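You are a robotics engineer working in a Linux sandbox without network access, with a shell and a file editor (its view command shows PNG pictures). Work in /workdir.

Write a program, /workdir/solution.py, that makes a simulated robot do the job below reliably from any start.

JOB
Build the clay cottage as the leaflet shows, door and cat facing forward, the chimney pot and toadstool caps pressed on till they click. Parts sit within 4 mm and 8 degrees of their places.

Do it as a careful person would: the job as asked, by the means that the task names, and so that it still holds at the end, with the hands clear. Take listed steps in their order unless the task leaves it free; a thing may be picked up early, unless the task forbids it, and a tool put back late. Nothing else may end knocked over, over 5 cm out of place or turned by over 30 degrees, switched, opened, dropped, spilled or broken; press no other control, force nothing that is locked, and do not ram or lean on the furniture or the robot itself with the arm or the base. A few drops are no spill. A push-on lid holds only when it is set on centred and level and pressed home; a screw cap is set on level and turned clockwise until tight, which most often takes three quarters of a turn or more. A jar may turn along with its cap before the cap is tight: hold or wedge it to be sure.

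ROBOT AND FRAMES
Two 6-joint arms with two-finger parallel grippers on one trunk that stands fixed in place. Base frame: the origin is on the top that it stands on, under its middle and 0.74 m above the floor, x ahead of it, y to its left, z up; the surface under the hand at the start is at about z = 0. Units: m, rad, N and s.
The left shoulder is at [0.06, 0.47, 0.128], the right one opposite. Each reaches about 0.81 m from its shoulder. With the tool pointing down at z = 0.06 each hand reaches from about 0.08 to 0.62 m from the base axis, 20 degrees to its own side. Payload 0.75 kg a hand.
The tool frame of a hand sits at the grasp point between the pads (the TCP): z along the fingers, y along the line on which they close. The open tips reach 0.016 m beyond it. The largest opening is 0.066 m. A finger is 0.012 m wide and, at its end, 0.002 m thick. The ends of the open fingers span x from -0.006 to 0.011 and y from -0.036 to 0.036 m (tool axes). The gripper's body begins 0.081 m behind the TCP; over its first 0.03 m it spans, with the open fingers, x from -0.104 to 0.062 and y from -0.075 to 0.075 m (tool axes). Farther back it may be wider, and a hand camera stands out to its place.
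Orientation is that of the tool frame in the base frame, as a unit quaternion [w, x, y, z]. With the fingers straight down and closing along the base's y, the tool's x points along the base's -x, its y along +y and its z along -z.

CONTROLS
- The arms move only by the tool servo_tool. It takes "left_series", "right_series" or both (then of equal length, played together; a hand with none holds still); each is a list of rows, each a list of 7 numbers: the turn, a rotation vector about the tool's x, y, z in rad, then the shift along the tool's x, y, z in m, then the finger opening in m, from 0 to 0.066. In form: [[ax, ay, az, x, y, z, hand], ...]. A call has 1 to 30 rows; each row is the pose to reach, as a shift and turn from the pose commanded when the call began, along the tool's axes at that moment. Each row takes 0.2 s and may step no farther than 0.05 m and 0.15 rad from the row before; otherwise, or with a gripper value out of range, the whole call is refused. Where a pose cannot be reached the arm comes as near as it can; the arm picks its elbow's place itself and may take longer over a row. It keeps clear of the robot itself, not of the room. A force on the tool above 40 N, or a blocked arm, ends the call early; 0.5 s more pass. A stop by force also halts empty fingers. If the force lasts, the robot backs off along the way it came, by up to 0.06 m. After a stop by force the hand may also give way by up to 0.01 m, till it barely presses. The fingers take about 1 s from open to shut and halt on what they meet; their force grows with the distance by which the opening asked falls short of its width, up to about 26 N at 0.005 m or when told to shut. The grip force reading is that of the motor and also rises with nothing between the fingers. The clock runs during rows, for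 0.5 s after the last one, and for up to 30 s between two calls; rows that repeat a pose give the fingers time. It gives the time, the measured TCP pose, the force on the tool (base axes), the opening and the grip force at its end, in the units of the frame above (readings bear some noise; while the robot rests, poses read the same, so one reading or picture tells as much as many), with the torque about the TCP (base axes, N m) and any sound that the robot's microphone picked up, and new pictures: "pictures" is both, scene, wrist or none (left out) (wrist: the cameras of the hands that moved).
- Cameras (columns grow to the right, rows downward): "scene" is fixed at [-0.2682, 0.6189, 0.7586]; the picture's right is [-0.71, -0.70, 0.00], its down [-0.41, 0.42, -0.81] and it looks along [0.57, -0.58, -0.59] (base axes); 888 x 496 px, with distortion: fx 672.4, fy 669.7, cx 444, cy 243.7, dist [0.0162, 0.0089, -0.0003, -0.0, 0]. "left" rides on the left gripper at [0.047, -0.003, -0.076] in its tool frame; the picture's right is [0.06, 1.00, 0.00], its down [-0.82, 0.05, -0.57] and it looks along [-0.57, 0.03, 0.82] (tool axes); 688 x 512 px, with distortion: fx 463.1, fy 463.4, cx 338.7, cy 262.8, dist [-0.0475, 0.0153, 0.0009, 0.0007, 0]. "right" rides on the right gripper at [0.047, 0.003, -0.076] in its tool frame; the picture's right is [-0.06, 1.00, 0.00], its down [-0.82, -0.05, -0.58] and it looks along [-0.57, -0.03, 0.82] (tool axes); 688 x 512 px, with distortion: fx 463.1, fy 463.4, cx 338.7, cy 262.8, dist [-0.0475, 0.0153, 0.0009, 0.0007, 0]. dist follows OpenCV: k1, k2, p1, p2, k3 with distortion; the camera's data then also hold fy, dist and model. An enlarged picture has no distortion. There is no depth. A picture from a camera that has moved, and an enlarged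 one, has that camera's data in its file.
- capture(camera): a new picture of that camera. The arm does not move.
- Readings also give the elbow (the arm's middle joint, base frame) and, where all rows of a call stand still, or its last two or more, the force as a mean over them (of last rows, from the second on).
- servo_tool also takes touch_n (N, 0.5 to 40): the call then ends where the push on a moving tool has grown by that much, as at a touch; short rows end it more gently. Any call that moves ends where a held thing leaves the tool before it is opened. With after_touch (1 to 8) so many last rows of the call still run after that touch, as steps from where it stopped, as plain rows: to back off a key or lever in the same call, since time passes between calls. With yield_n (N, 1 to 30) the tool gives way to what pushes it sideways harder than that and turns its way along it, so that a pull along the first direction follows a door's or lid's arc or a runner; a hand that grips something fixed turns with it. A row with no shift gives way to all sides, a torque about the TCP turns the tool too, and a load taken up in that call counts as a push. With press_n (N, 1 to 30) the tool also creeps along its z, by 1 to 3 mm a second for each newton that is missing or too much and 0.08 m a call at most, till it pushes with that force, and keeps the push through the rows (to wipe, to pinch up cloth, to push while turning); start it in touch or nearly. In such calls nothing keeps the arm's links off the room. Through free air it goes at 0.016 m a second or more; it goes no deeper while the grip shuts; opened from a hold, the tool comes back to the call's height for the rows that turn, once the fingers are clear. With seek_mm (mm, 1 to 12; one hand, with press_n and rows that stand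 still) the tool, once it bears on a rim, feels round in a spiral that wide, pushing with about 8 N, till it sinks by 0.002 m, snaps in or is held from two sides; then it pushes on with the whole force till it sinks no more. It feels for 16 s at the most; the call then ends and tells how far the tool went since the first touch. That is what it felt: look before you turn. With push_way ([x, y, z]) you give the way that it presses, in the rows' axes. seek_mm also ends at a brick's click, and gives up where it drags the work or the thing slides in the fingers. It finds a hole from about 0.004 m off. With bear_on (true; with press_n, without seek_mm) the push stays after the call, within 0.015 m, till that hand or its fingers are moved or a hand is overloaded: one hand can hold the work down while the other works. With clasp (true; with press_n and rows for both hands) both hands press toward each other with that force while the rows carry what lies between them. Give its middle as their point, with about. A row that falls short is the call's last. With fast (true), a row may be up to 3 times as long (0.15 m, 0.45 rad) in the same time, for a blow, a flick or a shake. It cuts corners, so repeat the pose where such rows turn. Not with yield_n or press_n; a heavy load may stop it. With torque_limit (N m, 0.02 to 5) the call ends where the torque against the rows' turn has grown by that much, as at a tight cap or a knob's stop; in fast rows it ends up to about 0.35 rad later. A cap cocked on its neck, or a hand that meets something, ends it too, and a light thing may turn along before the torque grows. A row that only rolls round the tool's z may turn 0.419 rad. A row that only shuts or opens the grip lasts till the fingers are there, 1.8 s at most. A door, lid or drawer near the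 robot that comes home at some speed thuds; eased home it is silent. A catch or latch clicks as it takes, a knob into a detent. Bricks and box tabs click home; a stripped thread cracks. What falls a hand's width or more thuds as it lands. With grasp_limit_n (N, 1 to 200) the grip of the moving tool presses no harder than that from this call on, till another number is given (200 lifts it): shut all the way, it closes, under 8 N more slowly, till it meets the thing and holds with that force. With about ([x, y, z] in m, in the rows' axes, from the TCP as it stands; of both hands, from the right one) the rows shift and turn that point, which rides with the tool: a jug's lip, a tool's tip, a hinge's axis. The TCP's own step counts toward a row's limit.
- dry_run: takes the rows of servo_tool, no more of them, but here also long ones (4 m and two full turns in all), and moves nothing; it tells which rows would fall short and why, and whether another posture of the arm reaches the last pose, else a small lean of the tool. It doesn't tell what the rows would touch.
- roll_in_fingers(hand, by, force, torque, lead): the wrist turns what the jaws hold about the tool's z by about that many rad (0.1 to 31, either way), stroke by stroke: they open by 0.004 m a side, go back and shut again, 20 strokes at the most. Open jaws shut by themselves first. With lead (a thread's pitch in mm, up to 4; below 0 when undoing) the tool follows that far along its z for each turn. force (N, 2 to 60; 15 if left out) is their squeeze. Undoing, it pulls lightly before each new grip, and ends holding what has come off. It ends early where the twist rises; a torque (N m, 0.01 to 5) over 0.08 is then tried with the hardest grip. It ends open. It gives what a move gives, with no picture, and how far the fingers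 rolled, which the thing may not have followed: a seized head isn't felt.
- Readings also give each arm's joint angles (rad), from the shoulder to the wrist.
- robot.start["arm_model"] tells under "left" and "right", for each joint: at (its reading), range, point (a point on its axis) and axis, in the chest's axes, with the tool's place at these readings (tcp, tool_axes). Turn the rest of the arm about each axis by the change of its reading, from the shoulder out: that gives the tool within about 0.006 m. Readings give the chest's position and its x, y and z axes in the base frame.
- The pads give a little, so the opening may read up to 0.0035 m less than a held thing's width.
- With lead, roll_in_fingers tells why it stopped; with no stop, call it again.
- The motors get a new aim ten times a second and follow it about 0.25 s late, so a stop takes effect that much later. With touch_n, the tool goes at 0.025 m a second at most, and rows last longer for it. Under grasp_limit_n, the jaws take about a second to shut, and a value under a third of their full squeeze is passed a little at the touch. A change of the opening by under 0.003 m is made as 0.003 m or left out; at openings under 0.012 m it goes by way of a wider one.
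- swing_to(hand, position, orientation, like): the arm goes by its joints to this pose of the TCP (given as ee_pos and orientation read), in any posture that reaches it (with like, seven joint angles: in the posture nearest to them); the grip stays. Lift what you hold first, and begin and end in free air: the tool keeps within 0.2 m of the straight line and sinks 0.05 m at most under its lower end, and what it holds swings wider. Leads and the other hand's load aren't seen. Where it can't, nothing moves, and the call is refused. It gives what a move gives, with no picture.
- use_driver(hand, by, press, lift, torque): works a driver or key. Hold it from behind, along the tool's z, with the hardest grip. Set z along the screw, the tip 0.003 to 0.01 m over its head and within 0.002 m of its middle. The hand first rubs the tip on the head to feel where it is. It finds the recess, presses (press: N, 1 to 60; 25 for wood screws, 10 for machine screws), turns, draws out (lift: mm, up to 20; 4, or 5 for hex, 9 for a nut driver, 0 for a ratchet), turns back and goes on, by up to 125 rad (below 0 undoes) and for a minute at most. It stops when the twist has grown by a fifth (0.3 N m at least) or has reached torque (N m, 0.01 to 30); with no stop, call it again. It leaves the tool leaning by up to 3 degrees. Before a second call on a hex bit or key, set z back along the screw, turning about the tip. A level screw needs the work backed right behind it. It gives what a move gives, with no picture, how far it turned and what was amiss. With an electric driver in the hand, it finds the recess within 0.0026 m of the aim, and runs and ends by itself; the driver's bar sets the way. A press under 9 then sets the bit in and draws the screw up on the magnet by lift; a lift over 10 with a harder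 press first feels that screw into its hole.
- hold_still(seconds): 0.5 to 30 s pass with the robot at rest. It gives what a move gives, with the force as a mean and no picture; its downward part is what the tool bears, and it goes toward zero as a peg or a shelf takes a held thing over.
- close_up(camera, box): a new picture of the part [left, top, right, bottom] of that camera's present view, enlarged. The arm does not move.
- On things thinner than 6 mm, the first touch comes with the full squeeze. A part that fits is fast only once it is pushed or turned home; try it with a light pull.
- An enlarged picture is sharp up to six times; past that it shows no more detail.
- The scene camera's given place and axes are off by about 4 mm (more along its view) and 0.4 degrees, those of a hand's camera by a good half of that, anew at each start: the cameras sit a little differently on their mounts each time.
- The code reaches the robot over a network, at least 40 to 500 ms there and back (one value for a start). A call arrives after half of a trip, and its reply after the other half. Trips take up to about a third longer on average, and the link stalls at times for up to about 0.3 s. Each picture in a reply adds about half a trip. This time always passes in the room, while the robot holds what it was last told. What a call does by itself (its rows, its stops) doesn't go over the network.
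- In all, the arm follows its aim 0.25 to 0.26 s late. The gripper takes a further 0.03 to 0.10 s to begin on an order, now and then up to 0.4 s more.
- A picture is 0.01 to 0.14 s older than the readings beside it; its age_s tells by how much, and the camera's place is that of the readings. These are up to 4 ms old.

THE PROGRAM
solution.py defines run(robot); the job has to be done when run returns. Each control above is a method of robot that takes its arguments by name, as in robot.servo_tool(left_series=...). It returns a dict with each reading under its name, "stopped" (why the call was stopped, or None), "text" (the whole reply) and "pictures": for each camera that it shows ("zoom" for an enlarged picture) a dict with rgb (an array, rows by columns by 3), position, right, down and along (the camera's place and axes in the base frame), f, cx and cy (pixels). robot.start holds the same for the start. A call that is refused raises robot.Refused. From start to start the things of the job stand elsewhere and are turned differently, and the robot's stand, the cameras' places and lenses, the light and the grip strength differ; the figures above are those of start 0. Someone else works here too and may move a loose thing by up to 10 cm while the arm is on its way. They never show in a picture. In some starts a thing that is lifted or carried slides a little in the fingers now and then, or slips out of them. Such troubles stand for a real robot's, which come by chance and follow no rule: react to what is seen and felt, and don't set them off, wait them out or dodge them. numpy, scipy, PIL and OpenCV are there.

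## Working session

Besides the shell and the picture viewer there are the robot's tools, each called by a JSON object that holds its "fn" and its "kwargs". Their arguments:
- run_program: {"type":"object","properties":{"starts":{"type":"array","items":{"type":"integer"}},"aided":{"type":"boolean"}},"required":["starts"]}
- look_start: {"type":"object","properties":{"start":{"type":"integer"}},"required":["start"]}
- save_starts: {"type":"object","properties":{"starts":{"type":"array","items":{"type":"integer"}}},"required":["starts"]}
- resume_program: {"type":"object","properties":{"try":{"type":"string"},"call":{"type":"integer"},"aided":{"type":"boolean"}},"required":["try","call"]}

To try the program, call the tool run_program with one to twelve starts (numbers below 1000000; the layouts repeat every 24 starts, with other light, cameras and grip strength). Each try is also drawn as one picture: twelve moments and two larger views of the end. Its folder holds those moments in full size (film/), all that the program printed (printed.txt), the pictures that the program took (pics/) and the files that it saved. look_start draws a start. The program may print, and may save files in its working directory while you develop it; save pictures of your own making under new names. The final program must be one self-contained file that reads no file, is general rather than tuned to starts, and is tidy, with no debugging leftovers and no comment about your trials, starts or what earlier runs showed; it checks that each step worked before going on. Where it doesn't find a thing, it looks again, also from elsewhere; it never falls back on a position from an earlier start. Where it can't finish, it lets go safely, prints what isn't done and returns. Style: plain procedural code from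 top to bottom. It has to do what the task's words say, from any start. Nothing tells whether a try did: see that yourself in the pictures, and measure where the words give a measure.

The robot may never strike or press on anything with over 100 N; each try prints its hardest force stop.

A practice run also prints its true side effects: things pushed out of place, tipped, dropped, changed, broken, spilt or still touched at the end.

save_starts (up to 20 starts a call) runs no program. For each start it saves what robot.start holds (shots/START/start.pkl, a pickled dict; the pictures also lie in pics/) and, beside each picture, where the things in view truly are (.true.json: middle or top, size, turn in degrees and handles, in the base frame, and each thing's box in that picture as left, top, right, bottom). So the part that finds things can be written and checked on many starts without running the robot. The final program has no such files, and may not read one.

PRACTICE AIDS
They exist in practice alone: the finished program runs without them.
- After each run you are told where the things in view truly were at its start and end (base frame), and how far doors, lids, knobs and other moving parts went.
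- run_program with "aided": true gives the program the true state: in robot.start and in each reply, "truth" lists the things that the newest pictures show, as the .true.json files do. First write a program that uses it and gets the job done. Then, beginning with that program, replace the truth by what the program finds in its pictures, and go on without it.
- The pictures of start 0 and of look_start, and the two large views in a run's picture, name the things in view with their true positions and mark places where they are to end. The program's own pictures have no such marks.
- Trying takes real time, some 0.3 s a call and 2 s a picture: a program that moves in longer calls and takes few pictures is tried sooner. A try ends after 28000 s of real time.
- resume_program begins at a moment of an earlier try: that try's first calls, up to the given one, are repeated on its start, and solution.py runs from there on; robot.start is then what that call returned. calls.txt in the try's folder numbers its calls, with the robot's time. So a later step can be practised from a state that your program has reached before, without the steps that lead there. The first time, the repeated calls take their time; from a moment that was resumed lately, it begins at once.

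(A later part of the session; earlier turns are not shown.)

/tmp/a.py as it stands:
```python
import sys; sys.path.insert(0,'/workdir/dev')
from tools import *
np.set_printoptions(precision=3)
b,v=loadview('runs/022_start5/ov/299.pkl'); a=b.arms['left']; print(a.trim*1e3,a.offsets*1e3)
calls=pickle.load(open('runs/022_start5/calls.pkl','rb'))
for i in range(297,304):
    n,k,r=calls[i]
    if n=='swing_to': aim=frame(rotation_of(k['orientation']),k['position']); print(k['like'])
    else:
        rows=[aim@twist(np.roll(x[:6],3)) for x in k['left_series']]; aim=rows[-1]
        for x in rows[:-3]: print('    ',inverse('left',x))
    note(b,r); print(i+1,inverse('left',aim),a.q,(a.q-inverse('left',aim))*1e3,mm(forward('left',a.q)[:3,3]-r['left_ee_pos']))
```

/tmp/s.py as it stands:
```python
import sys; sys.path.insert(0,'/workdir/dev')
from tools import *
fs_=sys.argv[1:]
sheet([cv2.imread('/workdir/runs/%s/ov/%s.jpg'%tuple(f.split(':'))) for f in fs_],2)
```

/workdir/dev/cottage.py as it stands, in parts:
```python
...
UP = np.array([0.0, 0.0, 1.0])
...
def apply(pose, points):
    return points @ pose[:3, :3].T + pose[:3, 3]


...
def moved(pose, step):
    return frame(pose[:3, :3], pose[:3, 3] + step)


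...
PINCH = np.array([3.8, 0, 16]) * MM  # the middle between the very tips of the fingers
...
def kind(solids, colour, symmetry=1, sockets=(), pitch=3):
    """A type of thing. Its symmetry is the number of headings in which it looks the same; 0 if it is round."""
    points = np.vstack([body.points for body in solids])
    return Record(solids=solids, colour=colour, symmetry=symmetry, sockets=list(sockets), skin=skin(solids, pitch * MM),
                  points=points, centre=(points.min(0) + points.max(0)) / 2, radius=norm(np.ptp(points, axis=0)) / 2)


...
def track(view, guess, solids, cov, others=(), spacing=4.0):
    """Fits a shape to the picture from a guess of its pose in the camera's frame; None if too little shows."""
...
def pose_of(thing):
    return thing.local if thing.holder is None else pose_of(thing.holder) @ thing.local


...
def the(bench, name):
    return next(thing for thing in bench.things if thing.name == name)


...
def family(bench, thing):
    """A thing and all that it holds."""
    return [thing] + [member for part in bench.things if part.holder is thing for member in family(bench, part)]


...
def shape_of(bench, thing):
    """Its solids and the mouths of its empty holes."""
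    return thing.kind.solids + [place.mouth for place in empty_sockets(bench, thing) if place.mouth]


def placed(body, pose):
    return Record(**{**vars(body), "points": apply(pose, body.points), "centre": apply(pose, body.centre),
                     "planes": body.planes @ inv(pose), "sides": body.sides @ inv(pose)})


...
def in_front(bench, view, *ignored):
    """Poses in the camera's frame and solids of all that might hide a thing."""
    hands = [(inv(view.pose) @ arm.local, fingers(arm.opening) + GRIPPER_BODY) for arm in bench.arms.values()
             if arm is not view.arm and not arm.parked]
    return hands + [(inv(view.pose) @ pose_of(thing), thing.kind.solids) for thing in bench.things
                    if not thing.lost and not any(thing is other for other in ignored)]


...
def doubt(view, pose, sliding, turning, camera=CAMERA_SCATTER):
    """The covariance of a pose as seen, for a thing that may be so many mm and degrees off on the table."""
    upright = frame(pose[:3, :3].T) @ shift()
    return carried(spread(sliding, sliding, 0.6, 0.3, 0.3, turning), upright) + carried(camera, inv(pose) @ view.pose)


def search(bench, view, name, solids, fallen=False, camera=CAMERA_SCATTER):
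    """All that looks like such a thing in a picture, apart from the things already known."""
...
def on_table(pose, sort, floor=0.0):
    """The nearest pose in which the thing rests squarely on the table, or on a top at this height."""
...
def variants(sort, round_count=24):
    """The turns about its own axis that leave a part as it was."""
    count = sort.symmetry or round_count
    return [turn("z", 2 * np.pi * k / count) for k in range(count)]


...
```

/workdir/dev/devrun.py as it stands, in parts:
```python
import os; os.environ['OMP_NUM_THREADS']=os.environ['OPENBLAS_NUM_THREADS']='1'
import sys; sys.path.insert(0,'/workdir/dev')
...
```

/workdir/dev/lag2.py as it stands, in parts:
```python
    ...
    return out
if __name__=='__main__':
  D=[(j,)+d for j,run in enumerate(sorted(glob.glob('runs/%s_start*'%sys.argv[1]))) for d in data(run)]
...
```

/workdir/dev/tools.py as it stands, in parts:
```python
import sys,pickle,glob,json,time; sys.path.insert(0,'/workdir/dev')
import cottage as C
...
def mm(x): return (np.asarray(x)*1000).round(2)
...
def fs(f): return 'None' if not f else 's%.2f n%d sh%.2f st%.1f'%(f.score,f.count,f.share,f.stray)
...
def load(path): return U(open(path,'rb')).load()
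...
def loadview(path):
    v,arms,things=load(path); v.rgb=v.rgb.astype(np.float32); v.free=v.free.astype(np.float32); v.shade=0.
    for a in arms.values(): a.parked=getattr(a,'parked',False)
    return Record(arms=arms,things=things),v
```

```bash
cd /workdir; sed -i 's/^calls=/b.clicks=0; calls=/' /tmp/a.py; python3 /tmp/a.py
```

```text
[ 0.264  1.126 -1.374  0.617  1.561 -0.369] [  0.027   0.575  -7.636  11.697  -3.103 -42.232]
[1.2430203029224363, 0.7986648087180157, 0.0, 0.6347925491322816, 0.17654597567131736, 1.1907569915683032, 2.751377832877965]
298 [-1.243  0.799  0.635 -0.177  1.191 -2.751] [-1.24   0.836  0.634 -0.183  1.197 -2.744] [ 3.334 37.164 -0.972 -6.659  6.142  7.378] [ 0.03  0.03 -0.01]
299 [-1.243  0.799  0.635 -0.177  1.191 -2.751] [-1.24   0.836  0.634 -0.182  1.197 -2.744] [ 3.387 37.087 -0.941 -5.644  6.221  7.378] [ 0.03  0.01 -0.01]
     [-1.237  0.775  0.681 -0.189  1.158 -2.731]
300 [-1.235  0.758  0.727 -0.195  1.121 -2.72 ] [-1.238  0.791  0.724 -0.192  1.127 -2.723] [-3.763 32.985 -3.211  3.168  5.969 -2.687] [-0.02 -0.05  0.  ]
     [-1.236  0.752  0.749 -0.196  1.102 -2.716]
     [-1.235  0.785  0.772 -0.198  1.08  -2.711]
     [-1.235  0.787  0.794 -0.201  1.058 -2.707]
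     [-1.235  0.789  0.814 -0.203  1.038 -2.703]
     [-1.234  0.793  0.832 -0.206  1.018 -2.698]
301 [-1.234  0.797  0.849 -0.209  0.999 -2.694] [-1.243  0.794  0.853 -0.215  0.986 -2.691] [ -9.033  -3.014   3.536  -6.178 -13.084   2.75 ] [-0.02  0.02 -0.  ]
302 [-1.234  0.797  0.849 -0.209  0.999 -2.694] [-1.242  0.795  0.854 -0.215  0.986 -2.691] [ -8.863  -2.082   4.536  -6.061 -12.543   2.75 ] [-0.01 -0.05  0.04]
303 [-1.234  0.797  0.849 -0.209  0.999 -2.694] [-1.243  0.794  0.857 -0.215  0.986 -2.691] [ -8.945  -2.426   7.796  -6.13  -13.094   2.75 ] [-0.03  0.04  0.02]
     [-1.239  0.756  0.825 -0.208  1.012 -2.701]
     [-1.239  0.754  0.803 -0.205  1.035 -2.706]
     [-1.239  0.754  0.779 -0.202  1.059 -2.712]
     [-1.239  0.787  0.753 -0.199  1.084 -2.717]
     [-1.239  0.789  0.725 -0.197  1.11  -2.723]
304 [-1.239  0.792  0.694 -0.194  1.137 -2.729] [-1.242  0.794  0.728 -0.195  1.122 -2.723] [ -2.863   2.237  34.392  -0.867 -14.809   5.896] [ 0.05 -0.05  0.  ]
```

```bash
cd /workdir; cat > /tmp/a.py <<'E'
import pickle,numpy as np
run,left,gl,q,e,dq,dl,re,rw,rt=pickle.load(open('/tmp/lag.pkl','rb'))
qa=q-e/1e3
for g in (1,0):
  for lo in np.r_[np.arange(.3,1.2,.1),1.5,2]:
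    m=(gl==g)&(qa[:,2]>lo)&(qa[:,2]<lo+.1)
    if m.sum(): print(g,'%.2f'%(lo+.05),m.sum(),'left',left[m].sum(),np.percentile(e[m,2],[0,10,50,90,100]).round(0))
print(np.percentile(q[:,4],[0,1,5,50,95,100]))
E
python3 /tmp/a.py; for s in 0 1 2 4 5 7; do grep " plan" runs/022_start$s/log.txt | awk '{printf "%s%s%d:%d%s ",$2,toupper(substr($3,1,1)),$7,$5,($9=="lawn"||$9=="roof"||$9=="stem")?"":">"$9}' | tr ' ' '\n' | uniq | tr '\n' ' '; echo; done
```

```text
1 0.65 2 left 2 [-3. -2. -1.  1.  1.]
1 0.75 28 left 22 [-13.  -4.   9.  20.  26.]
1 0.85 54 left 22 [-23.  -6.  10.  19.  30.]
1 0.95 102 left 30 [-13.  -4.   5.  18.  27.]
1 1.05 60 left 47 [-8. -6.  6. 14. 30.]
1 1.15 47 left 23 [-14.  -5.   7.  16.  23.]
1 1.55 112 left 44 [-9. -3.  3. 11. 19.]
1 2.05 68 left 21 [-6. -2.  2. 11. 19.]
0 0.35 16 left 8 [-9. -4. 18. 27. 29.]
0 0.45 4 left 0 [-8. -2. 21. 37. 40.]
0 0.55 5 left 5 [ 3.  4.  6. 18. 18.]
0 0.65 14 left 8 [-1.  9. 24. 31. 39.]
0 0.75 5 left 4 [ 4. 10. 20. 26. 26.]
0 0.85 31 left 14 [-10.  -3.  15.  20.  25.]
0 0.95 17 left 9 [-4.  1. 16. 21. 22.]
0 1.05 171 left 41 [-9.  2. 15. 20. 25.]
0 1.15 32 left 20 [-3. -2. 13. 20. 24.]
0 1.55 63 left 14 [-5. -3.  3. 17. 20.]
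0 2.05 38 left 5 [-5. -3. -0. 16. 19.]
[0.41361078 0.53386243 0.78197669 1.21578297 1.74329611 2.05357253]
lightR0:6 logR0:2 logR0:1 doorR0:2 wallR0:3 wallL20:4 wallL20:3 roofR30:5 potR90:18>None potR86:8>None potR86:2>None potR87:2>None potR86:2>None potL65:7 stemR20:3 capR10:4 capR11:1 catR20:4 fenceR30:5 fenceR34:2 fenceR37:2 fenceR36:2 fenceR35:3 fenceR10:4 fenceL0:2>rack fenceR10:5 fenceR10:3 fenceL0:2>rack fenceR10:5 fenceR10:3 
lightR10:10 lightR8:4 logR0:2 logR10:2 logR0:2 logR0:1 doorR10:4 wallL0:2>rack wallL2:1>rack wallL2:0>rack wallR10:3 wallR10:1 wallL30:5 wallL0:2>rack wallR10:3 wallR9:1 roofL30:6 potR45:3 potR41:1 potR42:1 
lightL10:9 logR0:2 logR0:1 doorL20:3 wallL20:4 wallL0:1>rack wallR10:3 roofL20:3 potL45:5 potL41:2 potL42:2 potL41:2 stemR20:3 capR10:4 capR0:4 catR20:4 fenceL10:3 fenceR40:7 
lightL20:11 logR0:2 logR0:1 doorR10:3 doorR10:1 wallL30:4 wallL0:2>rack wallR10:2 wallL0:2>rack wallR10:2 roofL10:2>rack roofR10:2 potR90:9>None potR87:7>None potR84:5>None potL45:4 potL44:2 potL42:2 potL44:2 stemR10:3 stemR20:3 capR0:4 capR10:5 catR20:5 catR24:2 fenceR40:6 fenceR40:7 
lightR0:7 logR0:2 logR0:1 doorR10:3 wallL0:2>rack wallR10:3 wallL30:7 wallL57:2>rack wallL53:2>rack wallL30:7 wallL27:0>rack wallR10:3 wallL30:4 roofR30:4 potR65:9 potR75:1 potR63:1 potR72:1 potR65:1 stemR20:4 stemR19:1 stemR20:3 capR0:4 capR10:5 catR0:2>None catR10:4 fenceL20:4 fenceL10:3 
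lightL20:10 logR0:2 logR0:1 doorL20:3 wallL30:4 wallL32:1 wallL20:4 wallL17:1>rack wallR20:3 wallL0:2>rack wallR20:3 roofL20:3 potR65:7 potR63:1 potR61:1 stemR20:3 stemR26:1 capR10:5 capR10:1 capR12:1 capR13:2>None capR10:4 capR7:1 capR10:1 capR11:1 capR12:1 capR12:2>None capR10:4 capR11:1 capR8:1 capR7:1 capR12:1 
```

```bash
cd /workdir/runs; ls 022_start5 | head -20; ls | grep -v start; sed -n 150,175p 022_start5/log.txt | cut -c1-190; grep -n "SIDE door" -B6 -A22 022_start5/log.txt | cut -c1-190
```

```text
calls.pkl
calls.txt
film
film.png
log.txt
ov
pics
printed.txt
solution.py
st
    obs lawn s0.70 n472 sh0.31 st0.7 [-0.  -0.   0.1] [0.  0.  0.1] 
      glide #142 free by [-0.3  0.6 -5. ] miss [ 0.5 -0.1  0.6] F [0.6, 0.9, 2.7] 
      glide #143 free by [-0.5  0.1 -4.1] miss [ 0.2 -0.4  0.7] F [0.1, 0.3, 3.2] 
      glide #144 TOUCH by [-0.2  0.4 -6.2] miss [ 0.1  0.3 -1.8] F [1.1, 2.1, 2.2] 
      glide #145 TOUCH by [-0.1 -0.3 -0.7] miss [0.2 0.3 0.4] F [0.0, -0.8, 1.9] 
      glide #146 TOUCH by [-0.2 -0.3 -2.9] miss [-0.3 -0.3 -0.7] F [-0.5, -0.1, 2.7] 
      glide #147 TOUCH by [ 0.3  0.3 -1.3] miss [-0.4 -0.4 -0.2] F [-1.5, -5.0, 1.2] 
   lower True
      glide #149 TOUCH by [-0.   0.1 15. ] miss [-0.4 -0.1 -1.5] F [0.1, 0.0, -3.8] 
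      glide #150 TOUCH by [-0.2  0.2 35. ] miss [-1.1 -0.1 -1.1] F [0.0, -0.1, -3.9] 
   snap #152 right
    obs lawn s0.69 n563 sh0.44 st0.6 [ 0.2  0.3 -0.1] [ 0.  -0.1 -0.1] 
    part log s0.54 n65 sh0.74 st0.4 [ 0.1  0.1 -0.4] [-0.2 -0.2  0. ]
BRING log #152
 plan log right cost 1.7 grip 0.0 to lawn [11. 51.  5.] cpu 3.3
  pick log #152 t=277
   snap #154 right
    obs stand s0.43 n218 sh0.34 st0.5 [-0.  -0.3  0.4] [0.1 0.3 0.1] 
    part log s0.41 n74 sh0.77 st0.2 [-0.  -0.   0.2] [-0.3  0.   0. ]
      glide #156 free by [  0.4  -0.1 -11.9] miss [0.  0.4 0.4] F [0.2, 1.9, 2.2] 
      glide #157 free by [ -0.1  -0.4 -16.4] miss [ 0.3  0.7 -0. ] F [1.1, 0.0, 3.0] 
      glide #158 free by [ -0.4  -0.7 -12. ] miss [-0.   0.3 -0. ] F [0.2, -0.1, 2.1] 
      glide #160 TOUCH by [ 0.  0. 19.] miss [-0.4 -0.4 -1.1] F [0.7, 0.2, -3.9] 
      glide #161 free by [ 0.  0. 25.] miss [-0.6 -0.7 -1.5] F [-0.1, 0.3, -4.5] 
   snap #162 right
    load log True w12.5 | s0.53 n104 sh0.74 st1.1 [ 0.5 -0.1  0.1] [-0.1 -0.4  0. ] | s0.54 n105 sh0.74 st0.3 [ 0.5 -0.1  0.6] [-0.1 -0.8  0. ]
211-      glide #192 TOUCH by [ 0.  0. 19.] miss [-0.6 -1.2 -2.6] F [0.5, 1.9, -4.3] 
212-      glide #193 free by [ 0.  0. 25.] miss [0.  0.5 1.9] F [-0.4, -1.9, -4.6] 
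213-   snap #194 right
214-    load door True w4.8 | s0.30 n139 sh0.51 st1.1 [-0.4 -0.1 -0.1] [-0.1  0.3 -0.1] | s0.31 n132 sh0.50 st2.3 [-0.5 -2.1 -2.8] [-1.7  0.5 -0.6]
215-  examine #194
216-   snap #197 left
217:    SIDE door True vs taken [-0.6 -0.3 -2.3] [-0.3  0.8 -0. ] vs own [-0.2 -0.2 -2.2] [-0.2  0.5  0. ] [0.46, 0.34, 0.34, 0.34, 0.3, 0.17, 0.05, 0.07, 0.11, 0.06]
218-  put door #198 t=358
219-   snap #200 right
220-    load door True w4.8 | s0.54 n133 sh0.50 st1.4 [-0.1  0.4 -0.1] [ 0.4 -0.  -0. ] | s0.44 n134 sh0.50 st1.7 [ 0.1 -1.9 -0.2] [-1.6 -0.3 -0.1]
221-    obs lawn s0.53 n298 sh0.32 st0.3 [-0.1 -0.1  0.1] [ 0.1 -0.  -0. ] 
222-      glide #201 free by [-0.4  0.7 -7. ] miss [ 0.5 -0.5 -0.4] F [0.1, 1.1, 2.1] 
223-      glide #202 free by [ -0.5   0.5 -52. ] miss [ 0.3  0.6 -0.2] F [0.0, 1.1, 1.9] 
224-   snap #203 right
225-    load door True w4.8 | s0.62 n134 sh0.50 st1.4 [-0.2  0.4 -0.1] [ 0.4  0.1 -0.1] | s0.52 n128 sh0.49 st1.8 [-3.3 -1.9 -1.2] [-1.7  2.7  0.1]
226-    obs lawn s0.53 n325 sh0.26 st0.5 [0.  0.  0.2] [-0.  0. -0.] 
227-      glide #204 free by [-0.3 -0.5 -4.8] miss [-0.8 -0.4 -0.8] F [0.9, 1.4, 1.8] 
228-      glide #205 free by [ 0.8  0.4 -2.7] miss [ 0.8  0.7 -0.3] F [0.9, 0.9, 2.8] 
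229-      glide #206 free by [-0.8 -0.7  9.3] miss [ 0.2 -1.1 -0.8] F [-0.7, -0.2, -3.7] 
230-      glide #207 free by [-0.2  1.1 -4.7] miss [0.4 0.2 1.1] F [0.6, 0.8, 1.9] 
231-      glide #208 free by [-0.4 -0.2 -4.6] miss [ 0.1 -0.1 -0.9] F [-0.1, -1.7, 1.2] 
232-      glide #209 TOUCH by [-0.1  0.1 -4.6] miss [-0.4 -0.1 -0.2] F [1.1, 1.6, 2.0] 
233-      glide #210 TOUCH by [ 0.4  0.1 -2.3] miss [0.1 0.4 0.5] F [0.4, -0.2, 3.0] 
234-      glide #211 TOUCH by [-0.1 -0.4 -3. ] miss [0.1 0.4 0.3] F [-0.3, 0.1, 2.7] 
235-      glide #212 TOUCH by [-0.1 -0.4 -2.3] miss [0.2 0.5 0.4] F [-0.3, 0.9, 2.3] 
236-   lower True
237-      glide #214 TOUCH by [ 2.8 -0.  14.7] miss [ 0.  -0.6 -0.2] F [-0.9, 0.5, -3.0] 
238-      glide #215 TOUCH by [ 6.6 -0.1 34.4] miss [-0.7 -1.  -0.4] F [0.4, 0.8, -4.6] 
239-   snap #217 right
```

```bash
cd /workdir/runs; grep -n "SIDE \(stem\|fence\)" -B1 022_start0/log.txt | grep -v "^--" | cut -c1-170 | head -16; grep -n "part stem s0.46" -B4 022_start7/log.txt | cut -c1-150;  grep -n "SIDE pot" -B1 022_start5/log.txt | grep snap | head -3;  grep -n "load pot" 022_start5/log.txt | head -5 | cut -c1-190
```

```text
559-   snap #494 left
560:    SIDE stem False vs taken [ 0.1  0.  -0. ] [-0.  0.  0.] vs own [ 0. -0.  0.] [0. 0. 0.] [0.78, 0.15, 0.07, 0.16, 0.11, 0.09, 0.08, 0.11, 0.09, 0.04]
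561-   snap #498 left
562:    SIDE stem False vs taken [ 0.1  0.  -0. ] [-0.  0.  0.] vs own [ 0. -0.  0.] [0. 0. 0.] [0.79, 0.12, 0.11, 0.07, 0.12, 0.03, 0.1, 0.03, 0.1, 0.06]
563-   snap #502 left
564:    SIDE stem False vs taken [ 0.1  0.  -0. ] [-0.  0.  0.] vs own [ 0. -0.  0.] [0. 0. 0.] [0.71, 0.1, 0.09, 0.09, 0.05, 0.11, 0.07, 0.1, 0.06, 0.07]
611-   snap #537 left
612:    SIDE stem True vs taken [-0.3 -0.   1.1] [-0.  -0.1 -0. ] vs own [-0.8  0.2  1.1] [0.5 0.2 0. ] [0.76, 0.21, 0.19, 0.12, 0.08, 0.07, 0.08, 0.07, 0.06, 0.06]
857-   snap #718 left
858:    SIDE fence False vs taken [-0.  -0.4  0.2] [-0.5 -0.2  0.1] vs own [0. 0. 0.] [-0. -0.  0.] [0.77, 0.14, 0.06, 0.14, 0.06, 0.08, 0.05, 0.05, 0.03, 0.02]
859-   snap #722 left
860:    SIDE fence False vs taken [-0.  -0.4  0.2] [-0.5 -0.2  0.1] vs own [0. 0. 0.] [-0. -0.  0.] [0.78, 0.05, 0.07, 0.07, 0.07, 0.08, 0.06, 0.07, 0.08, 0.04]
861-   snap #726 left
862:    SIDE fence True vs taken [-0.  -1.5  0.7] [-1.4  0.   0.1] vs own [-0.  -1.   0.5] [-0.9  0.2  0. ] [0.75, 0.22, 0.14, 0.19, 0.04, 0.16, 0.05, 0.05, 0.05, 0.1]
904-   snap #762 left
905:    SIDE fence False vs taken [-0.1  0.3  0.1] [-0.2 -0.1  0. ] vs own [0. 0. 0.] [-0.  0.  0.] [0.78, 0.04, 0.07, 0.14, 0.06, 0.08, 0.06, 0.05, 0.03, 0.03]
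667-      glide #579 TOUCH by [  8.6 -12.9  31.4] miss [-0.6 -3.1 -6.8] F [0.4, 1.5, -3.7] 
668-   snap #581 right
669-    obs lawn s0.50 n192 sh0.42 st2.6 [-0.3 -1.3 -0.3] [ 0.7  0.1 -0.2] 
670-    part roof s0.55 n314 sh0.47 st5.6 [5.7 2.8 1.7] [-1.2 -0.7  2.6]
671:    part stem s0.46 n81 sh0.60 st2.7 [-0.4 -2.7 -0.1] [ 0.9 -0.2 -0. ]
562-   snap #495 left
570-   snap #503 left
579-   snap #511 left
560:    load pot True w17.3 | s0.52 n133 sh0.59 st2.3 [ 0.2 -0.2 -0.6] [-0.3 -0.1 -0. ] | s0.53 n135 sh0.62 st2.3 [-0.2 -0.5 -3.2] [ -0.6 -10.   -0.2]
566:    load pot False w17.3 | s0.22 n141 sh0.62 st2.4 [ 0.2  0.1 -0.8] [-0.   0.2  0. ] | s0.52 n135 sh0.62 st2.2 [-3.1 -0.4 -3.7] [-0.6 -3.2 -0.2]
575:    load pot False w17.3 | s0.25 n143 sh0.63 st2.7 [-0.4  0.  -0.7] [ 0.  -0.4  0. ] | s0.50 n134 sh0.61 st2.1 [-3.8 -0.4 -3.6] [-0.5 -0.3 -0.2]
584:    load pot False w17.3 | s0.47 n125 sh0.55 st2.4 [-0.7 -0.2  0.1] [-0.2  0.1 -0. ] | s0.56 n133 sh0.59 st1.7 [-1.3 -0.5 -1.5] [-1.2 -3.1 -0.1]
592:    load pot False w17.3 | s0.22 n142 sh0.62 st2.3 [ 0.2  0.  -0.8] [-0.   0.2  0. ] | s0.52 n136 sh0.62 st2.3 [-3.3 -0.5 -3.9] [-1.  -3.2 -0.1]
```

```bash
cd /workdir; python3 /tmp/s.py 022_start0:494 022_start0:718 022_start7:581 022_start5:495 022_start5:498 022_start5:503 2>&1 | tail -1; ls runs/022_start5/ov | grep jpg | sort -n | tr '\n' ' ' | grep -o " 4[89][0-9].jpg\| 50[0-9].jpg" | tr -d '\n'
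```

```text
 481.jpg 484.jpg 492.jpg 495.jpg 498.jpg 503.jpg 506.jpg
```

View /workdir/v/a.png

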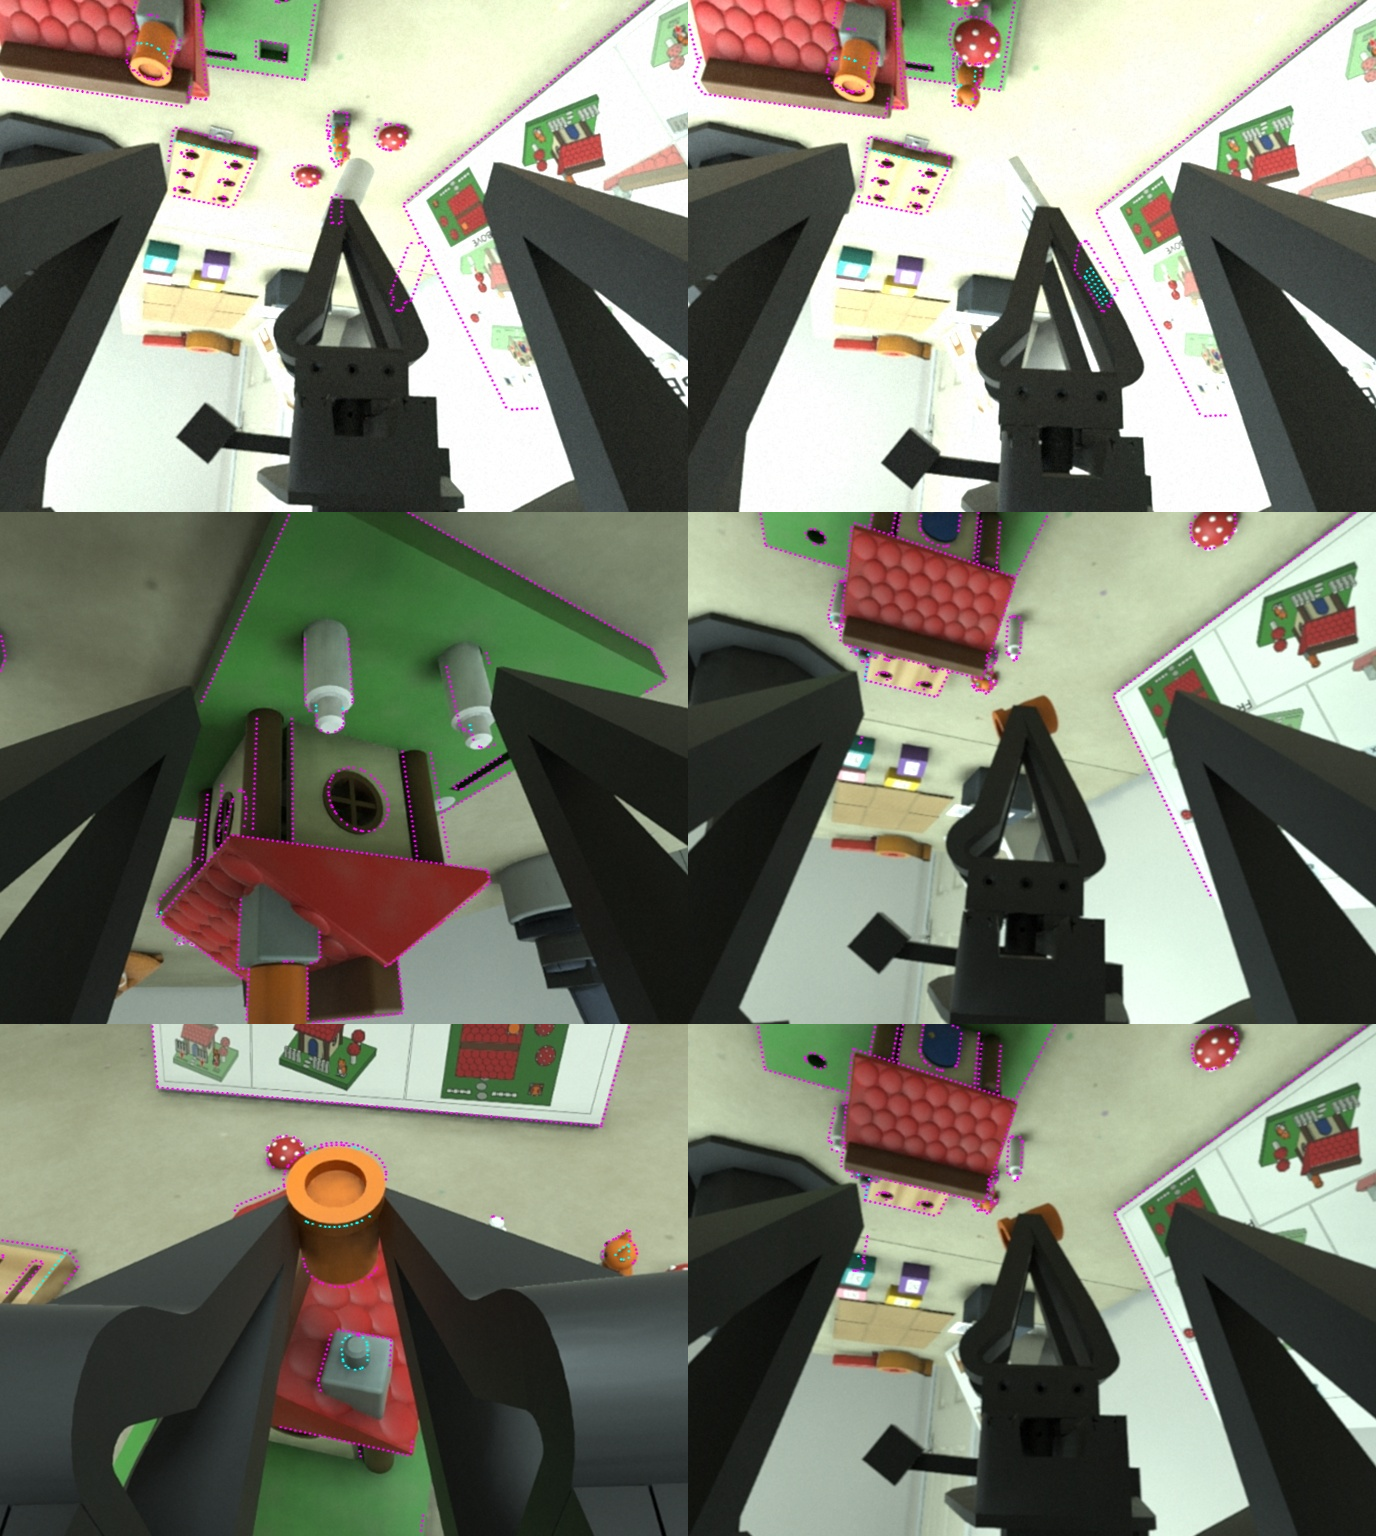

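```bash
cd /workdir/runs; for s in 2 5 7; do echo == $s; awk '/BRING roof/{on=1} on' 022_start$s/log.txt | grep "part roof\|^  put\|^  press\|SEEK\|^  pick" | sed 's/ *part roof//; s/ n[0-9]* sh[0-9.]*//; s/ t=.*//; s/  */ /g' | awk '/^ (put|press|pick)/{printf "\n%s",$0; next}{printf "%s",substr($0,1,46)}' | cut -c1-260 | head -22; echo; done; sed -n 640,668p 022_start7/log.txt | cut -c1-150
```

```text
== 2

 pick roof #349
 put roof #367 s0.65 st1.2 [ 0.5 -0.5 1. ] [ 0.1 0.9 -0. ]
 pick pot #388
 put pot #410
 put pot #422
 put pot #434 s0.66 st4.9 [ 0.9 -0.2 -1.7] [-0.2 -1. -0.3] s0.65 st0.6 [-0.1 -0.1 -0. ] [-0. 0.1 0.1] s0.69 st1.1 [ 0.1 0. -0.3] [ 0.1 -0.1 0.1] s0.67 st1.5 [0.3 0.2 0. ] [ 0.3 -0. 0.3]
 press pot #451 s0.59 st2.2 [ 2.3 -0.2 -0.1] [-0.2 -0.4 -0. ] s0.60 st0.7 [-0.5 0. -0. ] [-0.1 -0.1 -0.1]
 pick stem #464
 put stem #483 s0.45 st1.6 [-2.4 -0. 0. ] [ 0. -0. -0.1] None [0. 0. 0.] [ 0. -0. -0.] None [0. 0. 0.] [ 0. -0. -0.]
 pick stem #500
 put stem #519 s0.34 st1.2 [-0.6 -1.2 0.3] [0. 0. 1.1] s0.57 st1.9 [-0.4 0.2 0.6] [ 0.1 -0.2 -0.7] s0.51 st2.4 [0.6 2.4 0.3] [-0.5 -0. -0.2]
 pick cap #537
 put cap #552 s0.48 st2.3 [-2.3 1. 0. ] [-0. -0. -3.1] s0.46 st1.0 [-1.1 0.9 0. ] [-0. -0. -1.1] s0.49 st0.3 [ 0.5 0. -0. ] [-0. 0. 0.1]
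 press cap #566 s0.54 st1.3 [ 1.7 -1.5 0. ] [-0. 0.1 1.7] None [0. 0. 0.] [-0. 0. -0.]
 pick cap #582
 put cap #599 s0.44 st1.8 [ 1.8 -0.4 -0.6] [0.4 0.3 1.5] s0.41 st0.2 [-0.1 0.2 0. ] [-0. 0. -0.1] s0.50 st1.6 [ 0.2 -0.5 -0.3] [-0.2 -0.5 0.4]
 press cap #613 s0.48 st1.8 [-0.7 -0.9 -0.2] [0.3 0.2 0.4] s0.49 st0.9 [ 0.1 0.8 -0.1] [-0.1 0.1 -0.2]
 pick cat #633
 put cat #649 s0.54 st0.6 [-0.2 -0.9 0. ] [-0. -0. 0.3] s0.49 st0.2 [-0.1 0.1 0. ] [-0. -0. -0.1] s0.52 st0.2 [0.1 0.3 0. ] [ 0. 0. -0.1]
 pick fence #666
 put fence #682 s0.62 st0.6 [ 0.6 -0.6 0. ] [-0. 0. 0.2] s0.56 st0.1 [ 0. 0.2 -0. ] [-0. 0. -0.] SEEK [ -0.59 1.93 -12.05] ['the left tool wen s0.63 st0.1 [ 0.1 -0. 0. ] [-0. 0. -0.1]

== 5

 pick roof #442
 put roof #460 s0.59 st2.2 [-1. 0.5 1.5] [-2.4 0.6 0.6]
 pick pot #482
 put pot #496
 put pot #504
 put pot #512
 put pot #519 s0.45 st0.7 [-0.4 0.3 -0.1] [-0.1 0. -0.5] s0.53 st0.3 [ 0. -0. 0.] [-0. -0.1 -0. ] SEEK [-0.1 3.1 -2.56] ['the right tool went s
 put pot #538 s0.59 st1.1 [ 0.4 -0.2 0.1] [ 0.2 -0.1 0.8] s0.57 st0.6 [ 0.1 -0. -0.1] [ 0.1 -0. 0.1] s0.64 st6.6 [ 3.2 -5.6 -1.5] [-0.2 -0.4 4.2]
 press pot #551 s0.63 st5.8 [-0.3 1.2 -0.7] [ 1.5 -0.2 0.1] s0.68 st1.6 [ 0. 0.2 -0.1] [ 0.3 -0. 0.1]
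 pick stem #566
 put stem #582 s0.43 st1.1 [-1.3 0.4 0.2] [ 0. -0. -0.]
 put stem #594 s0.45 st0.4 [-0.2 0. -0.1] [ 0.1 -0.1 -0. ] s0.51 st0.7 [-0.6 0.3 0.1] [ 0. -0.1 0.7] s0.53 st1.5 [ 1.4 -0. 0.4] [ 0.4 -0.2 -0.8]
 pick stem #611
 put stem #627 None [0. 0. 0.] [-0. -0. -0.] None [0. 0. 0.] [-0. -0. -0.] None [0. 0. 0.] [-0. -0. -0.]
 pick cap #644
 put cap #661 s0.53 st1.8 [-0.1 -0.2 -0.5] [ 0.1 -0.1 -0.1] s0.48 st0.2 [-0.2 0.2 0. ] [-0. -0. -0.] s0.55 st0.2 [ 0.2 -0.2 0. ] [-0. 0. 0.2]
 press cap #675 s0.34 st2.0 [-1.7 -1.6 0. ] [-0. -0. 2.3] s0.37 st0.4 [-0.3 -0.3 0. ] [ 0. -0.1 0.4]
 pick cap #690
 put cap #706 s0.53 st2.1 [1.9 1.7 0.2] [ 0.1 0.1 -2.6] s0.54 st0.7 [-0.4 0.1 -0.2] [-0. 0. -0.1] s0.58 st1.2 [ 0.2 -0.3 0.1] [-0.3 -0. 0.3]
 press cap #720 None [0. 0. 0.] [-0. -0. -0.] None [0. 0. 0.] [-0. -0. -0.]
 pick cat #744

== 7

 pick roof #406
 put roof #420 s0.62 st1.6 [ 1. -0.9 1.3] [0. 1. 0.3]
 pick pot #445
 put pot #462
 put pot #469
 put pot #476 s0.64 st0.3 [-0.2 -0.1 -0.1] [ 0. -0.1 -0.1] s0.59 st0.5 [ 0.1 0.1 -0. ] [-0. -0.1 -0.2] SEEK [ 0.94 1.93 -11.08] ['the right tool wen s0.39 st0.8 [0.6 0.2 0.1] [-0.1 -0.1 0.1]
 pick stem #495
 put stem #511 s0.45 st0.6 [-0.8 -0.6 -0. ] [-0. 0. 0.1] None [ 0. -0. 0.] [0. 0. 0.] None [ 0. -0. 0.] [0. 0. 0.]
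 pick stem #528
 put stem #544 s0.45 st1.7 [-0.7 1.9 -0.3] [-0.1 -0. -1.5] s0.64 st1.4 [-0.4 -1.4 -0.3] [0.2 0. 1.6] SEEK [ 3.83 -6.56 -1.08] ['the right tool wen
 put stem #562 s0.41 st4.0 [ 0.7 3.2 -1.3] [ 0.4 -0. -2.9] s0.61 st4.2 [-6.3 -2.1 0.3] [ 0.4 -0.3 0.7] SEEK [ 2.26 -2.26 -11.48] ['the right tool we s0.55 st5.6 [5.7 2.8 1.7] [-1.2 -0.7 2.6]
 pick cap #581
 put cap #597 s0.46 st4.7 [ 1.4 -3.9 -1.1] [-0.1 -0.1 -0.5] s0.56 st2.2 [-0.7 0. -0.5] [ 0.4 -0.3 -0. ] SEEK [ 4.57 4.95 -1.18] ['the right tool went
 put cap #615 s0.63 st0.8 [ 0.2 -0. -0.2] [0.1 0.1 0.1] s0.58 st1.1 [-0.6 0.2 -0.2] [ 0.3 -0.1 -0.2] SEEK [ 3.87 2.55 -2.42] ['the right tool went
 put cap #633 s0.58 st0.9 [ 0.5 -0.2 0.1] [-0.1 0.2 0.3] s0.58 st0.9 [-0.7 0.1 -0.2] [ 0.1 -0.1 -0.2] SEEK [ 3.61 3.18 -1.32] ['the right tool went
 put cap #651
 pick cap #664
 put cap #678
 put cap #688
 put cap #698
 put cap #708 s0.63 st0.5 [ 0.5 -0. 0. ] [-0.1 0. 0.2] s0.59 st0.8 [-0.5 0.1 -0.1] [ 0.2 -0.1 -0.2] SEEK [ 2.14 0.63 -1.58] ['the right tool went

      glide #556 TOUCH by [ 0.  0. 15.] miss [-8.7 -2.4 -7.8] F [-0.3, 0.1, -3.9] 
      glide #557 TOUCH by [ 3.9  7.7 32.6] miss [-7.8 -2.6 -7.5] F [0.7, 0.7, -4.4] 
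  examine #557
   snap #561 left
    SIDE stem True vs taken [-4.5 -0.   1.1] [-0.   8.7  0. ] vs own [-4.3 -0.3  0.9] [-0.3  8.4 -0. ] [0.78, 0.38, 0.06, 0.38, 0.05, 0.34, 0.04, 0.09
 plan stem right cost 1.9 grip 26.0 to lawn [60. 50.  5.] cpu 0.6
  put stem #562 t=1085
   snap #565 right
    load stem True w12.6 | s0.65 n118 sh0.60 st1.5 [-0.1  0.2 -0.4] [ 0.1 -0.1 -0. ] | s0.65 n118 sh0.61 st0.5 [-0.1  0.2 -0.4] [ 0.2 -0.2 -0.1]
    obs lawn s0.57 n233 sh0.39 st2.3 [-0.7 -1.4 -1.4] [-0.4 -0.3  0.5] 
    part roof s0.41 n46 sh0.06 st4.0 [ 0.7  3.2 -1.3] [ 0.4 -0.  -2.9]
      glide #566 free by [-0.7  1.7 -7. ] miss [-0.8 -2.3 -2.5] F [-2.9, -1.4, 0.6] 
      glide #567 free by [  0.8   2.3 -20.6] miss [1.5 0.1 1. ] F [0.8, 0.1, 3.3] 
   snap #568 right
    load stem True w12.6 | s0.63 n118 sh0.60 st1.5 [-0.1  0.2 -0.4] [ 0.2 -0.1 -0. ] | s0.63 n118 sh0.61 st0.5 [-0.1  0.2 -0.4] [ 0.2 -0.3 -0.1]
    obs lawn s0.45 n208 sh0.33 st2.1 [-0.4 -0.9 -0.2] [ 0.2  0.3 -0.5] 
    part roof s0.61 n46 sh0.06 st4.2 [-6.3 -2.1  0.3] [ 0.4 -0.3  0.7]
      glide #569 free by [-2.8 -0.2 -6.7] miss [0.7 0.5 1.7] F [5.0, 3.9, -1.8] 
      glide #570 free by [-0.7 -0.5 -5.2] miss [ 1.3  0.4 -0. ] F [0.7, 0.0, 2.2] 
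      glide #571 free by [-1.3 -0.4  9. ] miss [-0.4 -0.2 -0.1] F [0.5, 0.1, -4.5] 
      glide #572 free by [ 0.4  0.2 -5.4] miss [0.9 0.1 0.7] F [-2.5, -1.9, 1.3] 
      glide #573 free by [-0.9 -0.1 -4.2] miss [0.5 0.4 0.6] F [0.8, -0.5, 6.1] 
      glide #574 TOUCH by [-0.5 -0.4 -6.1] miss [1.2 0.5 5.3] F [-0.6, -3.4, 11.2] 
      glide #575 TOUCH by [-1.2 -0.5  2. ] miss [ 0.2 -0.1 -1. ] F [1.0, 0.9, -3.5] 
   SEEK [  2.26  -2.26 -11.48] ['the right tool went since the first touch: [-0.0013, -0.0055, -0.0114]']
   lower True
      glide #578 TOUCH by [ 3.6 -5.8 13.4] miss [-0.8 -2.4 -6.1] F [1.3, 0.8, -4.4] 
      glide #579 TOUCH by [  8.6 -12.9  31.4] miss [-0.6 -3.1 -6.8] F [0.4, 1.5, -3.7] 
   snap #581 right
```

```bash
cd /workdir; cat > dev/loc.py <<'E'
import os; os.environ['OMP_NUM_THREADS']=os.environ['OPENBLAS_NUM_THREADS']='1'
import sys,re; sys.path.insert(0,'/workdir/dev')
from tools import *
def views(run,what='obs lawn'):
    out=[]; n=None
    for l in open(run+'/log.txt'):
        m=re.search(r'snap #(\d+)',l)
        if m: n=int(m.group(1))
        if what in l and n not in out: out.append(n)
    return [run+'/ov/%d.pkl'%n for n in out]
def reseat(b):
    for t in family(b,the(b,'lawn'))[1:]:
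        if t.name!='roof':
            seat=moved(t.seat.seat,t.seat.tight*(not t.clicked)*UP)
            t.local=min((seat@s for s in variants(t.kind)),key=lambda p:norm(p-t.local))
if __name__=='__main__':
  rnd=np.random.default_rng(1)
  for run in sys.argv[1:]:
    for f in views('runs/'+run)[::2]:
        b,v=loadview(f); lawn=the(b,'lawn'); reseat(b); mem=family(b,lawn)
        if lawn.lost or len(mem)<6: continue
        roofs=[m for m in mem if m.name in('roof','pot')]; firm=[m for m in mem if not any(m is r for r in roofs)]
        p0=on_table(lawn.local,lawn.kind); R=[[],[]]; S=[[],[]]
        shape=shape_of(b,lawn)+[placed(x,inv(lawn.local)@pose_of(m)) for m in firm[1:] for x in m.kind.solids]
        for k in range(3):
            pose=moved(p0,np.r_[rnd.normal(size=2)*.0015,0]); guess,cov=inv(v.pose)@pose,doubt(v,pose,2,1.5)
            for i,fit in enumerate((track(v,guess,shape_of(b,lawn),cov,in_front(b,v,lawn)),track(v,guess,shape,cov,in_front(b,v,*firm)))):
                tip=apply(inv(lawn.local),apply(v.arm.local,PINCH)); tip[2]=.016
                R[i].append(apply(v.pose@fit.seen,tip) if fit else np.full(3,np.nan)); S[i].append(fit)
        R=np.array(R); d=R[1].mean(0)-R[0].mean(0)
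        print(f[9:].replace('/ov','')[:-4],len(mem),'bare',fs(S[0][0])[:11],'sd %.1f'%(norm(R[0].std(0))*1e3),'all',fs(S[1][0])[:11],'sd %.1f'%(norm(R[1].std(0))*1e3),'diff',mm(d).round(1))
E
(python3 dev/loc.py 022_start7 022_start0 022_start1 > /tmp/l1 &  python3 dev/loc.py 022_start2 022_start4 022_start5 > /tmp/l2; wait); cat /tmp/l1 /tmp/l2 | wc -l;  cat /tmp/l1 /tmp/l2 | tr -d '[]' | awk '{d=sqrt($(NF-2)^2+$(NF-1)^2); h[d>1.5?5:int(d/.3)]++; if(d>0.9||$7>.5||$12>.5)print} END{for(i=0;i<6;i++)printf "%.1f:%d ",i*.3,h[i]}' | cut -c1-120
```

```text
137
start7/481 11 bare None sd nan all None sd nan diff nan nan nan
start7/568 13 bare s0.46 n208  sd 0.0 all s0.39 n296  sd 0.0 diff 0.7 1.  0.6
start0/457 11 bare s0.55 n71 s sd 0.0 all s0.55 n71 s sd 0.0 diff 0. 0. 0.
start0/469 12 bare s0.69 n85 s sd 0.1 all s0.69 n85 s sd 0.1 diff 0. 0. 0.
start0/543 13 bare s0.61 n84 s sd 0.0 all s0.50 n243  sd 0.0 diff 0.2 0.  0.2
start0/689 16 bare s0.52 n94 s sd 0.0 all s0.49 n141  sd 0.0 diff  0.  -0.1 -0.1
start0/805 18 bare s0.66 n66 s sd 1.1 all s0.37 n478  sd 0.0 diff  0.2  0.5 -0.2
start0/832 18 bare s0.65 n44 s sd 0.9 all s0.35 n412  sd 0.0 diff  0.3  0.2 -0.2
start2/451 12 bare s0.42 n99 s sd 0.2 all s0.42 n99 s sd 0.2 diff 0. 0. 0.
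start2/464 12 bare s0.61 n68 s sd 1.2 all s0.61 n68 s sd 1.2 diff 0. 0. 0.
start2/537 14 bare s0.48 n212  sd 0.0 all s0.34 n474  sd 0.3 diff  1.3  0.3 -0.4
start2/655 16 bare s0.47 n88 s sd 0.0 all s0.36 n132  sd 0.0 diff -0.  -0.1 -0.2
start4/610 12 bare s0.58 n82 s sd 0.0 all s0.58 n82 s sd 0.0 diff 0. 0. 0.
start4/839 17 bare s0.66 n21 s sd 0.5 all s0.39 n248  sd 0.2 diff -2. -2. -0.
start5/521 11 bare None sd nan all None sd nan diff nan nan nan
start5/540 11 bare s0.43 n52 s sd 0.2 all s0.43 n52 s sd 0.2 diff 0. 0. 0.
start5/633 13 bare s0.49 n83 s sd 0.0 all s0.44 n96 s sd 0.0 diff 0. 0. 0.
0.0:105 0.3:25 0.6:3 0.9:1 1.2:2 1.5:1 
```

```bash
cd /workdir; python3 /tmp/s.py 022_start7:568 022_start7:550 022_start2:537 022_start7:481 2>&1 | tail -1; grep -n "put stem #544" -A26 runs/022_start7/log.txt | cut -c1-150
```

```text
623:  put stem #544 t=1040
624-   snap #547 right
625-    load stem True w12.4 | s0.65 n103 sh0.55 st1.7 [-0.4  0.2  0.1] [ 0.3  0.3 -0. ] | s0.66 n101 sh0.54 st0.6 [-0.4  0.3  0. ] [ 0.4  0.5 -0. ]
626-    obs lawn s0.70 n242 sh0.38 st0.4 [ 0.4  0.1 -0.2] [ 0.1 -0.   0.1] 
627-    part roof s0.45 n34 sh0.04 st1.7 [-0.7  1.9 -0.3] [-0.1 -0.  -1.5]
628-      glide #548 free by [ 0.3 -0.1 -7. ] miss [-0.2  0.8  0.2] F [0.7, -0.6, 2.8] 
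629-      glide #549 free by [  0.2  -0.8 -22.5] miss [-0.4 -0.9  0.5] F [0.6, 0.9, 2.2] 
630-   snap #550 right
631-    load stem True w12.6 | s0.58 n106 sh0.57 st1.5 [-0.2  0.2  0.1] [ 0.3  0.3 -0. ] | s0.58 n106 sh0.57 st0.6 [-0.2  0.3 -0. ] [0.3 0.7 0. ]
632-    obs lawn s0.70 n146 sh0.22 st0.5 [-0.1 -0.1  0. ] [-0.1  0.1 -0.1] 
633-    part roof s0.64 n50 sh0.06 st1.4 [-0.4 -1.4 -0.3] [0.2 0.  1.6]
634-      glide #551 free by [ 0.3  0.8 -6. ] miss [ 0.  -0.4 -0.2] F [1.1, 1.0, 3.0] 
635-      glide #552 free by [-0.   0.4 -3.3] miss [ 0.4 -0.1 -0.4] F [1.9, 1.1, 2.8] 
636-      glide #553 TOUCH by [-0.4  0.1 -5.1] miss [0.6 0.6 2.9] F [-0.6, -1.3, 12.4] 
637-      glide #554 TOUCH by [-0.6 -0.6  2.6] miss [-0.4  0.4 -0.3] F [0.6, 0.4, -4.1] 
638-   SEEK [ 3.83 -6.56 -1.08] ['the right tool went since the first touch: [-0.001, -0.0093, -0.0002]']
639-   lower False
640-      glide #556 TOUCH by [ 0.  0. 15.] miss [-8.7 -2.4 -7.8] F [-0.3, 0.1, -3.9] 
641-      glide #557 TOUCH by [ 3.9  7.7 32.6] miss [-7.8 -2.6 -7.5] F [0.7, 0.7, -4.4] 
642-  examine #557
643-   snap #561 left
644-    SIDE stem True vs taken [-4.5 -0.   1.1] [-0.   8.7  0. ] vs own [-4.3 -0.3  0.9] [-0.3  8.4 -0. ] [0.78, 0.38, 0.06, 0.38, 0.05, 0.34, 0.04, 
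645- plan stem right cost 1.9 grip 26.0 to lawn [60. 50.  5.] cpu 0.6
646-  put stem #562 t=1085
647-   snap #565 right
648-    load stem True w12.6 | s0.65 n118 sh0.60 st1.5 [-0.1  0.2 -0.4] [ 0.1 -0.1 -0. ] | s0.65 n118 sh0.61 st0.5 [-0.1  0.2 -0.4] [ 0.2 -0.2 -0.1]
649-    obs lawn s0.57 n233 sh0.39 st2.3 [-0.7 -1.4 -1.4] [-0.4 -0.3  0.5] 
```

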